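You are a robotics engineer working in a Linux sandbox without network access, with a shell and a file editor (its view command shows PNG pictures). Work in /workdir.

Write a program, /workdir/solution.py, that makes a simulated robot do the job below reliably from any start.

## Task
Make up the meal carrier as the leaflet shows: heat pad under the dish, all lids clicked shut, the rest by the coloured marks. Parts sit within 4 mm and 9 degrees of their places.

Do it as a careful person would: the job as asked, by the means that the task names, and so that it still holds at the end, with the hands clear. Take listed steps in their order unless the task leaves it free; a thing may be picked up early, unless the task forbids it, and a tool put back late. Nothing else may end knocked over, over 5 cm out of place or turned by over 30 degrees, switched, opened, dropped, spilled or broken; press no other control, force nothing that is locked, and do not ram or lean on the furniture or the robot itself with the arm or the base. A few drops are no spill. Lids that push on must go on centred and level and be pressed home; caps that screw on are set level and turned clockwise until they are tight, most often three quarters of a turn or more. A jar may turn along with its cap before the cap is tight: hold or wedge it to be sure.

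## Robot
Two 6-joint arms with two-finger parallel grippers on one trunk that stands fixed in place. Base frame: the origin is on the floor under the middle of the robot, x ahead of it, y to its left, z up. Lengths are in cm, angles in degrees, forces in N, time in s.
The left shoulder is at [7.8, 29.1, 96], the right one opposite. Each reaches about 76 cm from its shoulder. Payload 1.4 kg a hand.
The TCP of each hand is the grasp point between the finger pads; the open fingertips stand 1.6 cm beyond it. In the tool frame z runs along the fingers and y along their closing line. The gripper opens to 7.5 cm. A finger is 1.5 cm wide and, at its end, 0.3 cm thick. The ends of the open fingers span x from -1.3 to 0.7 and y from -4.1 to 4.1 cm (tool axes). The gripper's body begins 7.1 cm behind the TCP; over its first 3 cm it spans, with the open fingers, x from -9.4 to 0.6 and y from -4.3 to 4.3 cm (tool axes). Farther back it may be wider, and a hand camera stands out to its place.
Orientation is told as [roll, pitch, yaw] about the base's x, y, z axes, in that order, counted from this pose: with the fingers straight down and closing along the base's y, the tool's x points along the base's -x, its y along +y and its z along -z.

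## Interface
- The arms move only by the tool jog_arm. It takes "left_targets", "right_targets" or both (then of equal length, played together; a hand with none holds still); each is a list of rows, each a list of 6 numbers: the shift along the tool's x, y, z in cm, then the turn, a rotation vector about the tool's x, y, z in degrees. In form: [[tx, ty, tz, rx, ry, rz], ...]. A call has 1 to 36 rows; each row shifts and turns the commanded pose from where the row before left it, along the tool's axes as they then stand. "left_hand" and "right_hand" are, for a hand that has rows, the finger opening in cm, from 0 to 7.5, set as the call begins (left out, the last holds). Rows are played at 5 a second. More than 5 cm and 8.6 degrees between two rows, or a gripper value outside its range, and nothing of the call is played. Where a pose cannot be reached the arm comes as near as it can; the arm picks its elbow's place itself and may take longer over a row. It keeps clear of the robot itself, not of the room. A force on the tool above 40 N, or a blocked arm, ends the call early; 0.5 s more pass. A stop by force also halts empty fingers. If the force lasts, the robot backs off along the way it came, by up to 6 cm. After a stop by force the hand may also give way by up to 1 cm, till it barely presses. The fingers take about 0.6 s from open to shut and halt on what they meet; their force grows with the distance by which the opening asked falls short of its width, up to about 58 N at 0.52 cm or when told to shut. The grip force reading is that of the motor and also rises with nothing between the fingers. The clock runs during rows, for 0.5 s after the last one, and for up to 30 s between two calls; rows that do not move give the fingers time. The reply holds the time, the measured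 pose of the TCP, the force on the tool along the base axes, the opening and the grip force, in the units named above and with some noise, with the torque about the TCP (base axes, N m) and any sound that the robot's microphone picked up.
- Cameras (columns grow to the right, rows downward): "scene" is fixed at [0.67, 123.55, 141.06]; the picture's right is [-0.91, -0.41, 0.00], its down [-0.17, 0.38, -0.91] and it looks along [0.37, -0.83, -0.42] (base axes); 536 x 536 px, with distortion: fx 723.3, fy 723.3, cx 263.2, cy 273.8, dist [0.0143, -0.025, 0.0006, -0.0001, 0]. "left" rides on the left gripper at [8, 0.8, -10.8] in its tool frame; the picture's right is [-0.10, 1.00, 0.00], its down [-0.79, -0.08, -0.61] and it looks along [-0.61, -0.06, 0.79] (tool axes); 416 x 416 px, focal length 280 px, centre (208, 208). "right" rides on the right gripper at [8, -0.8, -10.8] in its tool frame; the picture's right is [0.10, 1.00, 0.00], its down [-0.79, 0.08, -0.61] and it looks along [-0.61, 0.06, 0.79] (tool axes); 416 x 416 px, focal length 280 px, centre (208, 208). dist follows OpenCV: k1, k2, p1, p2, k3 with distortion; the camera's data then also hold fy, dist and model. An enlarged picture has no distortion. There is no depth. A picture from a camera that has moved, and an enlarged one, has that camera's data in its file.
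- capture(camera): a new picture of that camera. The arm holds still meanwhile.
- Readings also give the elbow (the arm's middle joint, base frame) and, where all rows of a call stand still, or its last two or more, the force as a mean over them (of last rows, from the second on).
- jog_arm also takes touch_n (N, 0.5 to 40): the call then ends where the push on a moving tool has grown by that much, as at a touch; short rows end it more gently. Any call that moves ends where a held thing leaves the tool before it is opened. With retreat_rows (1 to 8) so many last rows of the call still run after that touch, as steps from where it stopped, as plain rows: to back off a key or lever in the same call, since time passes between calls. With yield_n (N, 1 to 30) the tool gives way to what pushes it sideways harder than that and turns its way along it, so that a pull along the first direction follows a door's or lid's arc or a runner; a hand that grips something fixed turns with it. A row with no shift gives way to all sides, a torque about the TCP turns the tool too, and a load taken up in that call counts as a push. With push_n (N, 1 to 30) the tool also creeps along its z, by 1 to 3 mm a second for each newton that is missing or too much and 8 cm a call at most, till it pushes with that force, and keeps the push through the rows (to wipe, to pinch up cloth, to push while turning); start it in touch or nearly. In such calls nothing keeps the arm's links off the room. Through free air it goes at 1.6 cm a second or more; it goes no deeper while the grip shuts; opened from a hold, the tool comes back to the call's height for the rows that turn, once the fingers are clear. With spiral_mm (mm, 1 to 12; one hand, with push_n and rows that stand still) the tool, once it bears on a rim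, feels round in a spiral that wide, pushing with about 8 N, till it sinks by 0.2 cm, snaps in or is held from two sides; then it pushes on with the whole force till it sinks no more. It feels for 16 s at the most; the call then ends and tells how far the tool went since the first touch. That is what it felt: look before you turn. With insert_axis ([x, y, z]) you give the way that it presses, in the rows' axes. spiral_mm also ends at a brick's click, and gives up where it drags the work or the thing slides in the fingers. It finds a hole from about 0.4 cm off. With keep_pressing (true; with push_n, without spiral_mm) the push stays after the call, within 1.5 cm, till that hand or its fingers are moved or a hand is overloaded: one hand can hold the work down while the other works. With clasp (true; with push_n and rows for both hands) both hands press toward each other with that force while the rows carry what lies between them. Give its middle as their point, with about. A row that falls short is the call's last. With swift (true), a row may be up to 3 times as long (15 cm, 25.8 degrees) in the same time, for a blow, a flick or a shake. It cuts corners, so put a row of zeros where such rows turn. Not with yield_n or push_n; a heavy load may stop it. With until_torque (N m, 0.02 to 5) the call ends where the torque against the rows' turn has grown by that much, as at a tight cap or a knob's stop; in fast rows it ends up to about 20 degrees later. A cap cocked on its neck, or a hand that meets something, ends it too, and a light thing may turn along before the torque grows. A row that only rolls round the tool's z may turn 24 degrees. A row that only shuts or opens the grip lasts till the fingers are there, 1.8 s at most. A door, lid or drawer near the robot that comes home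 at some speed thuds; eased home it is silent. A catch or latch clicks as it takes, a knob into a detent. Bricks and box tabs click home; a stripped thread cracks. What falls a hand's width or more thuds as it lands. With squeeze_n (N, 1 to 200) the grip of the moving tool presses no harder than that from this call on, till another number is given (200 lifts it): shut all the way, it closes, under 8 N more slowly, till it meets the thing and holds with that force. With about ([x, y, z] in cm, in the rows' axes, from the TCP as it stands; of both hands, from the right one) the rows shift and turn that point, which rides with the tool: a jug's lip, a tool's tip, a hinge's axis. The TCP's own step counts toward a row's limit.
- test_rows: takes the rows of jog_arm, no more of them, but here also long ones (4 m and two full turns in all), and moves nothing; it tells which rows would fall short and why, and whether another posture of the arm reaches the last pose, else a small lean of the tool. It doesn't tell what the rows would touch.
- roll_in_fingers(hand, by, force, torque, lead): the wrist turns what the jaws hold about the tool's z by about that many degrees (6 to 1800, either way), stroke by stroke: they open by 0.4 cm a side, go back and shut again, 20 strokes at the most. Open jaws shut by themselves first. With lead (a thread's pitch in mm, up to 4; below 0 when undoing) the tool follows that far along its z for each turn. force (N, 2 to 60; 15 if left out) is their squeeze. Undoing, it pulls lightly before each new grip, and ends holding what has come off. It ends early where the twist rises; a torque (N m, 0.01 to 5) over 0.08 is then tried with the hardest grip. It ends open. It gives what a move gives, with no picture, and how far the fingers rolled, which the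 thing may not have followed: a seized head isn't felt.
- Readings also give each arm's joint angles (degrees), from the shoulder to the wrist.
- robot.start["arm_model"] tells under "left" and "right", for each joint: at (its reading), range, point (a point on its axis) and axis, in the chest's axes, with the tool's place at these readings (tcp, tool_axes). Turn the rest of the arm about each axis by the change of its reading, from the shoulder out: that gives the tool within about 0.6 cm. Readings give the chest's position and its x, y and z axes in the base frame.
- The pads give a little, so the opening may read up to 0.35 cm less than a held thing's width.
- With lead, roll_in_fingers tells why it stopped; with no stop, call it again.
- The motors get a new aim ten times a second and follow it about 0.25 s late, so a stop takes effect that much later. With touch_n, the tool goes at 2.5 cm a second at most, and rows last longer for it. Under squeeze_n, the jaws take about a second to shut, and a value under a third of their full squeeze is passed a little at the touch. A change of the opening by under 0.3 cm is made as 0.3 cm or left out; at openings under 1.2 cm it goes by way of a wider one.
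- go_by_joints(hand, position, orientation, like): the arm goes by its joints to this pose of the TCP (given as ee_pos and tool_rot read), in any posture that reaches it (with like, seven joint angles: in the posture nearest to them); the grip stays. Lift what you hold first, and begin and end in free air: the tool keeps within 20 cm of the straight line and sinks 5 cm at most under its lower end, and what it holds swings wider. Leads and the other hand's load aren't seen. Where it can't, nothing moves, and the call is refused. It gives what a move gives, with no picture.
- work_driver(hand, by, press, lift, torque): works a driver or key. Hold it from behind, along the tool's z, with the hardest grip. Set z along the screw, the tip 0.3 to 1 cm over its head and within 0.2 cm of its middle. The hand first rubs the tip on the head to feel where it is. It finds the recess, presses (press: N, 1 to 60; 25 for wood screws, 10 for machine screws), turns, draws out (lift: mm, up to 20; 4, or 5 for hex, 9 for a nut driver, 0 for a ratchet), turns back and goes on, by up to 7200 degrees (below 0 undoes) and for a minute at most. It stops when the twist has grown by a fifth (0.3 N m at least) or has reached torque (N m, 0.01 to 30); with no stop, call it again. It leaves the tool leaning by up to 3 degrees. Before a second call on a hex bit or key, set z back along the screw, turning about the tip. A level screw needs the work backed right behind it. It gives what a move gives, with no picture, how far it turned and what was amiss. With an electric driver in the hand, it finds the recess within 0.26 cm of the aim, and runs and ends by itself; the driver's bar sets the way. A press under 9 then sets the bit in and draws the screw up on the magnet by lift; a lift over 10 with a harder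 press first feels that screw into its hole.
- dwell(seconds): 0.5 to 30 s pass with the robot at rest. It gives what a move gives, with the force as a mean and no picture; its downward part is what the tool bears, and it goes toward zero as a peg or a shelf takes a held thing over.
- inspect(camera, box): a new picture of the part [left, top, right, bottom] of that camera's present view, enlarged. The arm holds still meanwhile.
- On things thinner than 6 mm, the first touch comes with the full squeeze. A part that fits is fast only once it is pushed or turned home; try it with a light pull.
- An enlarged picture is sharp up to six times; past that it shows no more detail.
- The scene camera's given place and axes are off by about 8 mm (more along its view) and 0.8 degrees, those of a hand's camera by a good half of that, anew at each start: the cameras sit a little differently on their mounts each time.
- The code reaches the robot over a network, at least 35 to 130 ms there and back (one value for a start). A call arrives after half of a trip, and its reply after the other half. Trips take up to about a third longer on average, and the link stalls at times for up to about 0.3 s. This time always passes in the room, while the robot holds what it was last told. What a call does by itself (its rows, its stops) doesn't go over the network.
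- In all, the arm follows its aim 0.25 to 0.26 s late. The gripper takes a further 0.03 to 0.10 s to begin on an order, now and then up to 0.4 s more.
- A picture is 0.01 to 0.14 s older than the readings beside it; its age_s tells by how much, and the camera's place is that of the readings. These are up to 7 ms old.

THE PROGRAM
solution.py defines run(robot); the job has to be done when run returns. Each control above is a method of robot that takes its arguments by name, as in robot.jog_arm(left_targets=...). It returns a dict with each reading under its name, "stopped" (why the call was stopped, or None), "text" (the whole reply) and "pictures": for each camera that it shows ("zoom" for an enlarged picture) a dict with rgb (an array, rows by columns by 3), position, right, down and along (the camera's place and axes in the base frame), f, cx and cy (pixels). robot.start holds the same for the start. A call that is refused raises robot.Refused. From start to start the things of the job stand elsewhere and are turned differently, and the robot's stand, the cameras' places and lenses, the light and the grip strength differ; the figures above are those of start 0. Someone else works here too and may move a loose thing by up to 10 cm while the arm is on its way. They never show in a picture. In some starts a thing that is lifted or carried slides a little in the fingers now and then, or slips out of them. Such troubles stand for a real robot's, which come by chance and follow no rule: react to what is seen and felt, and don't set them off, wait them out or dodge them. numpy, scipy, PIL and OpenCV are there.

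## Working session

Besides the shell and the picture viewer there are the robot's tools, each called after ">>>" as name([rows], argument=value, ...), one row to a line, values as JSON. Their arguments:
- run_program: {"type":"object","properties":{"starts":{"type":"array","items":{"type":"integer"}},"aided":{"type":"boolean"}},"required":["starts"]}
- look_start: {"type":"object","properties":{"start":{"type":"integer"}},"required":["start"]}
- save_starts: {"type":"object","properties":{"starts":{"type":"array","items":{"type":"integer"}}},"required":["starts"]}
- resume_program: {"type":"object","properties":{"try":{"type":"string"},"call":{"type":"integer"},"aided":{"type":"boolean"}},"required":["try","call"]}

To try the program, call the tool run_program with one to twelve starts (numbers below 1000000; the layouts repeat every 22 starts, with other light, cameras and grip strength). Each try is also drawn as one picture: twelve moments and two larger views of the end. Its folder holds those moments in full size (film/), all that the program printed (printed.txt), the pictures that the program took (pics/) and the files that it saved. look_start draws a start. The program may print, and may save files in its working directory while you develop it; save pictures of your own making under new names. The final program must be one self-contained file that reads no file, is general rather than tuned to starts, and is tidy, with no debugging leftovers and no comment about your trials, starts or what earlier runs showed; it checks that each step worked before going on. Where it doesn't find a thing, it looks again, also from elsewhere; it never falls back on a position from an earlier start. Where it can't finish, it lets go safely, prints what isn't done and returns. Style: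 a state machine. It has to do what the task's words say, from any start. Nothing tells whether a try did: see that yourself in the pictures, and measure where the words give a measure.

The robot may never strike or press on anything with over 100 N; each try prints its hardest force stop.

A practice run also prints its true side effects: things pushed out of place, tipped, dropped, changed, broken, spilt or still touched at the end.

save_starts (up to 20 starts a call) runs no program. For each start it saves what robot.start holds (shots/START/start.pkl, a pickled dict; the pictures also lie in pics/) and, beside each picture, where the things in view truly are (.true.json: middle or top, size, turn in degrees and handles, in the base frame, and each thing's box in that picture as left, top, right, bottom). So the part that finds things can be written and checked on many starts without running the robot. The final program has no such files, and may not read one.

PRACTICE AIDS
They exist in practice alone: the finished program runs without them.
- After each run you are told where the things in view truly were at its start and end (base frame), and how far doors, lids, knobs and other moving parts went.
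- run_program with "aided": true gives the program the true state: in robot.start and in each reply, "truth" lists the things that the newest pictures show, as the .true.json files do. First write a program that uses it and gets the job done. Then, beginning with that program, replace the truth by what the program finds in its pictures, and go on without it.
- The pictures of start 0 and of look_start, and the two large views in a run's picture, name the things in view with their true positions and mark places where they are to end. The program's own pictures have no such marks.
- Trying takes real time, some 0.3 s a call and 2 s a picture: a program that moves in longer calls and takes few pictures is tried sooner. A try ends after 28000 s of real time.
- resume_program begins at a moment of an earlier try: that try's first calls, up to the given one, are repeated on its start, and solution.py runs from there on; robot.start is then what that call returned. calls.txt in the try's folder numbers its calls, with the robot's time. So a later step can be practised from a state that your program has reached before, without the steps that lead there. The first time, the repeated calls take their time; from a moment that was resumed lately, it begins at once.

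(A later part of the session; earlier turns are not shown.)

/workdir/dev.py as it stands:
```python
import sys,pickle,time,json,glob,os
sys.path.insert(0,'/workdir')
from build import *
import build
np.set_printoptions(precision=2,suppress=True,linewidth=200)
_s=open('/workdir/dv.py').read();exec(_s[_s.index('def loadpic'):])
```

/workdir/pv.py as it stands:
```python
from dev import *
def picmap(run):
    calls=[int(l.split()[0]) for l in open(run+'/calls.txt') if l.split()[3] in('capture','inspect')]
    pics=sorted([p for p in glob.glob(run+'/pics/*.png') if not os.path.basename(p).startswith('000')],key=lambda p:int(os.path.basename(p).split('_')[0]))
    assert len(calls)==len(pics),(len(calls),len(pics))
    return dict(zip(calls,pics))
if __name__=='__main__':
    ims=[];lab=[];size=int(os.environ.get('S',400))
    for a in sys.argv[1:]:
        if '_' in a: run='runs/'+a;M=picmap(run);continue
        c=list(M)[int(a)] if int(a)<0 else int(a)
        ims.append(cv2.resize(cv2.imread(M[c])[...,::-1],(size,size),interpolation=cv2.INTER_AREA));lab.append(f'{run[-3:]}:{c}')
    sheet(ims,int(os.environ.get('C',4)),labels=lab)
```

View /workdir/pics/m.png

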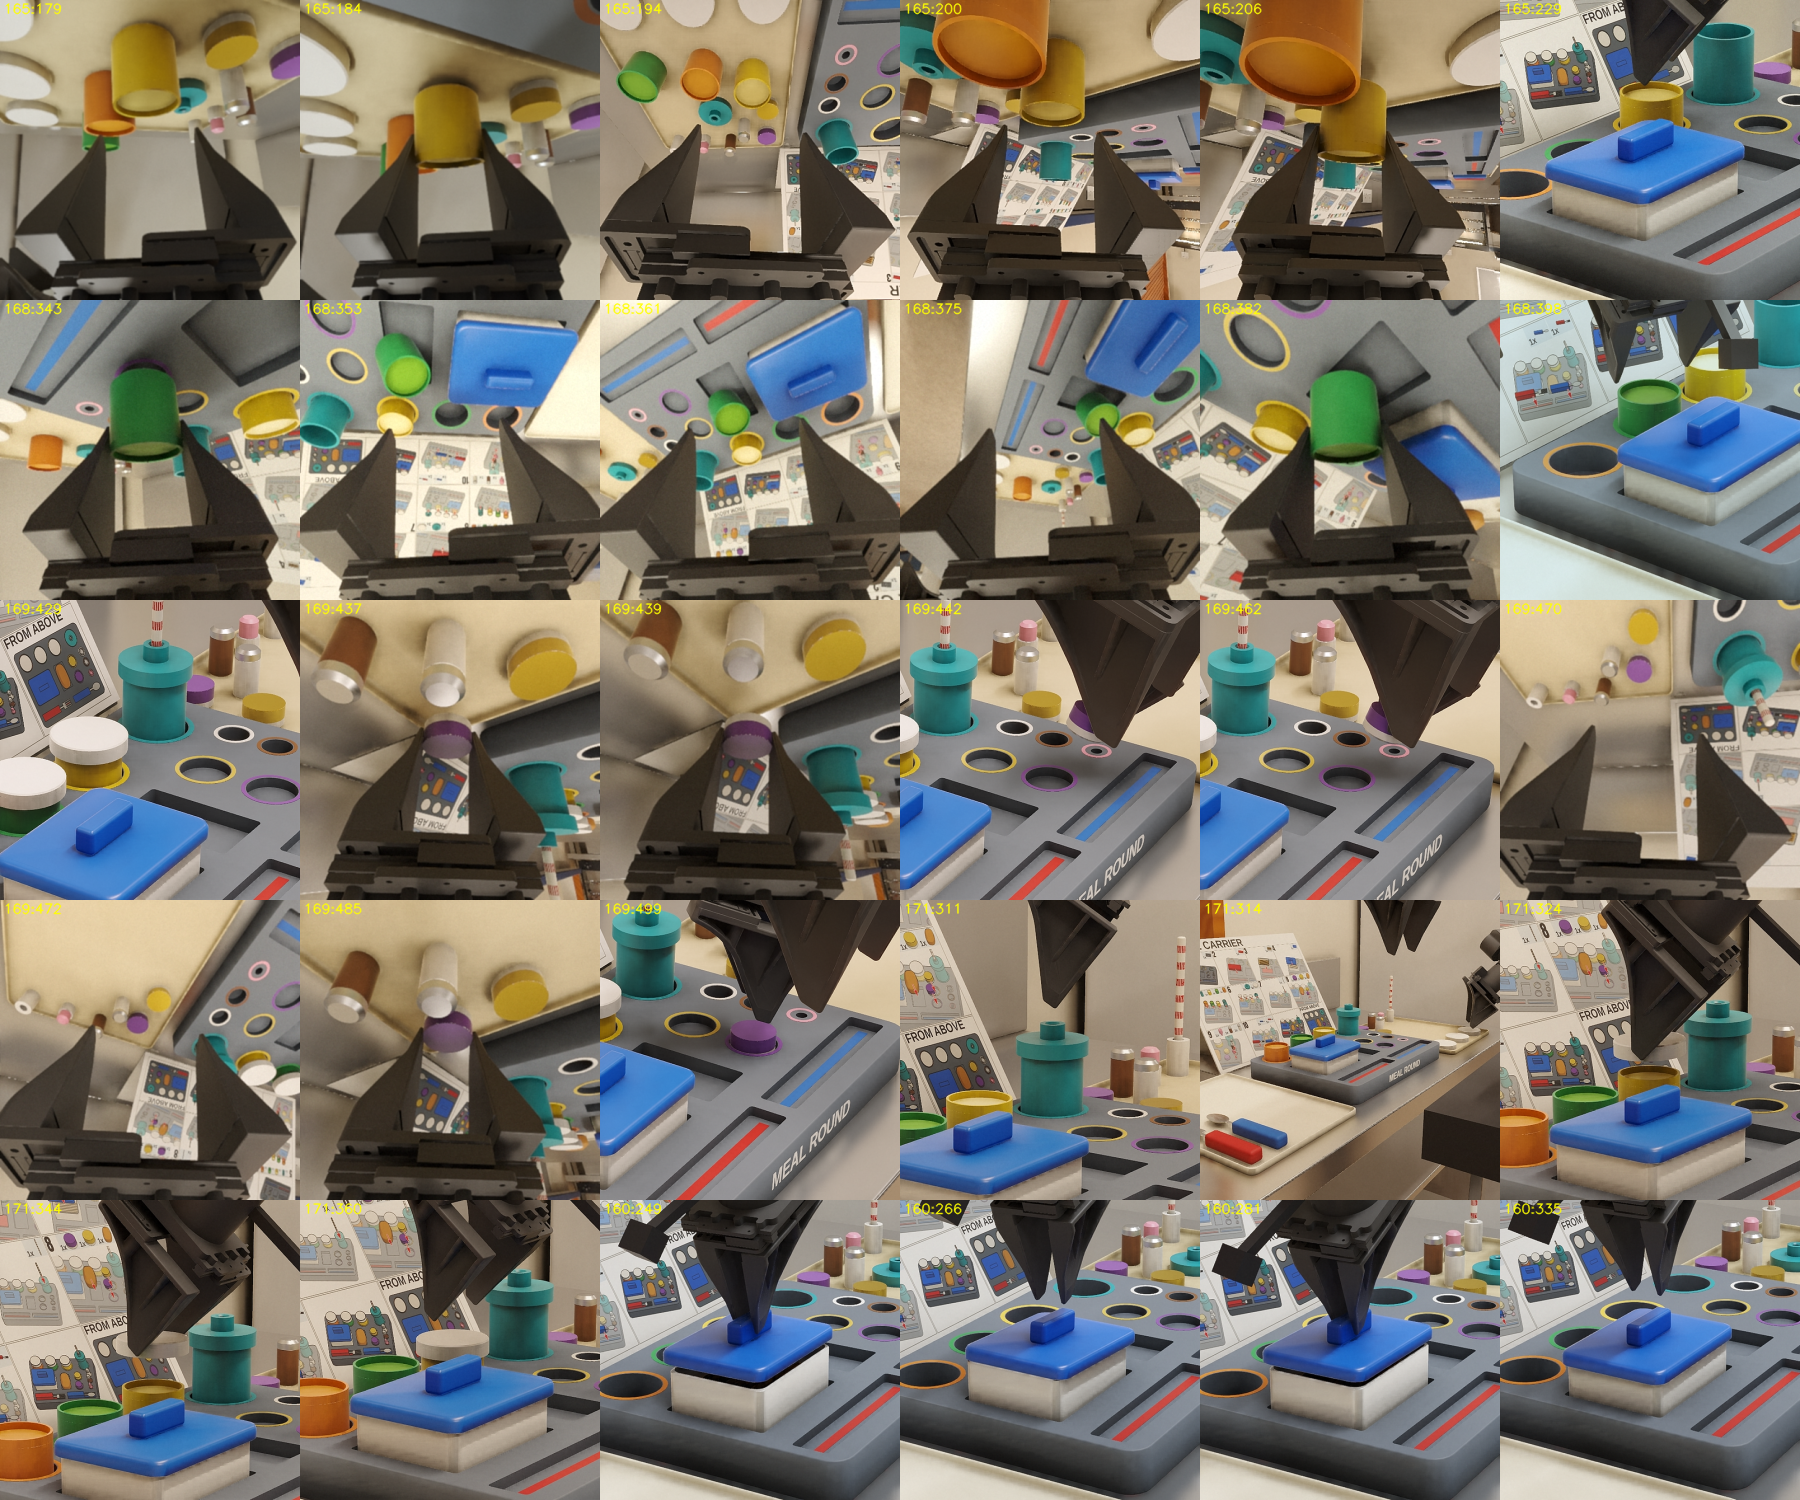

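```bash
cd /workdir && python3 - <<'E' > /tmp/args
from pv import picmap
out=[]
for r,c in (('048_start154',479),('048_start155',323),('048_start158',328),('050_start167',211),('050_start170',280)):
    ks=list(picmap('runs/'+r));i=ks.index(c)
    out+= [r,str(c),str(ks[i+1]),str(ks[i+4])]
print(' '.join(out))
E
S=260 C=6 python3 pv.py $(cat /tmp/args); cmp solution.py runs/050_start171/solution.py && cmp solution.py final_048.py && python3 -m py_compile solution.py && echo "solution.py = tested file"; cat runs/048_*/printed.txt runs/050_*/printed.txt | sort | uniq -c
```

```text
solution.py = tested file
     24 The carrier is made up.
```

View /workdir/pics/m.png

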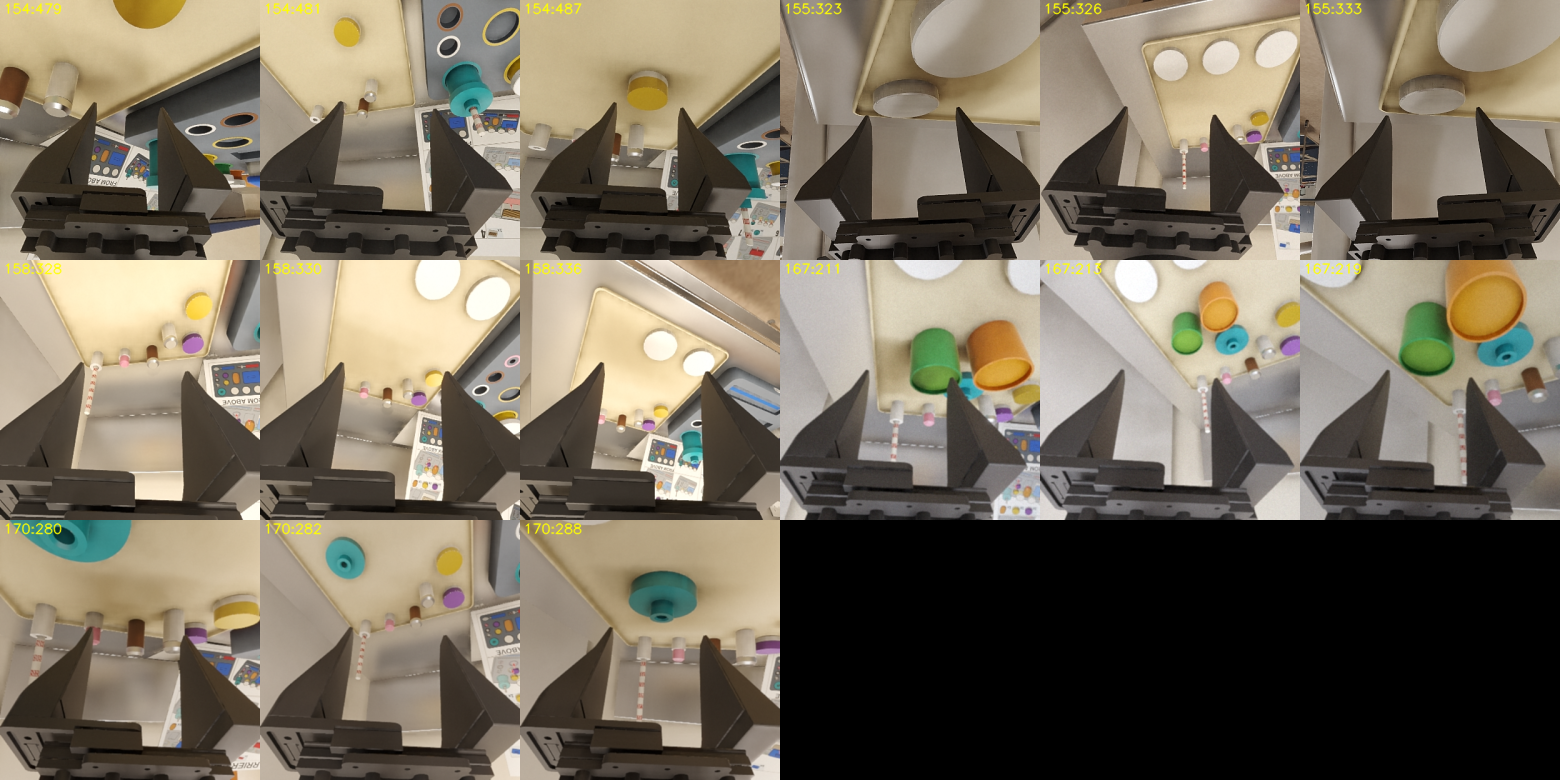

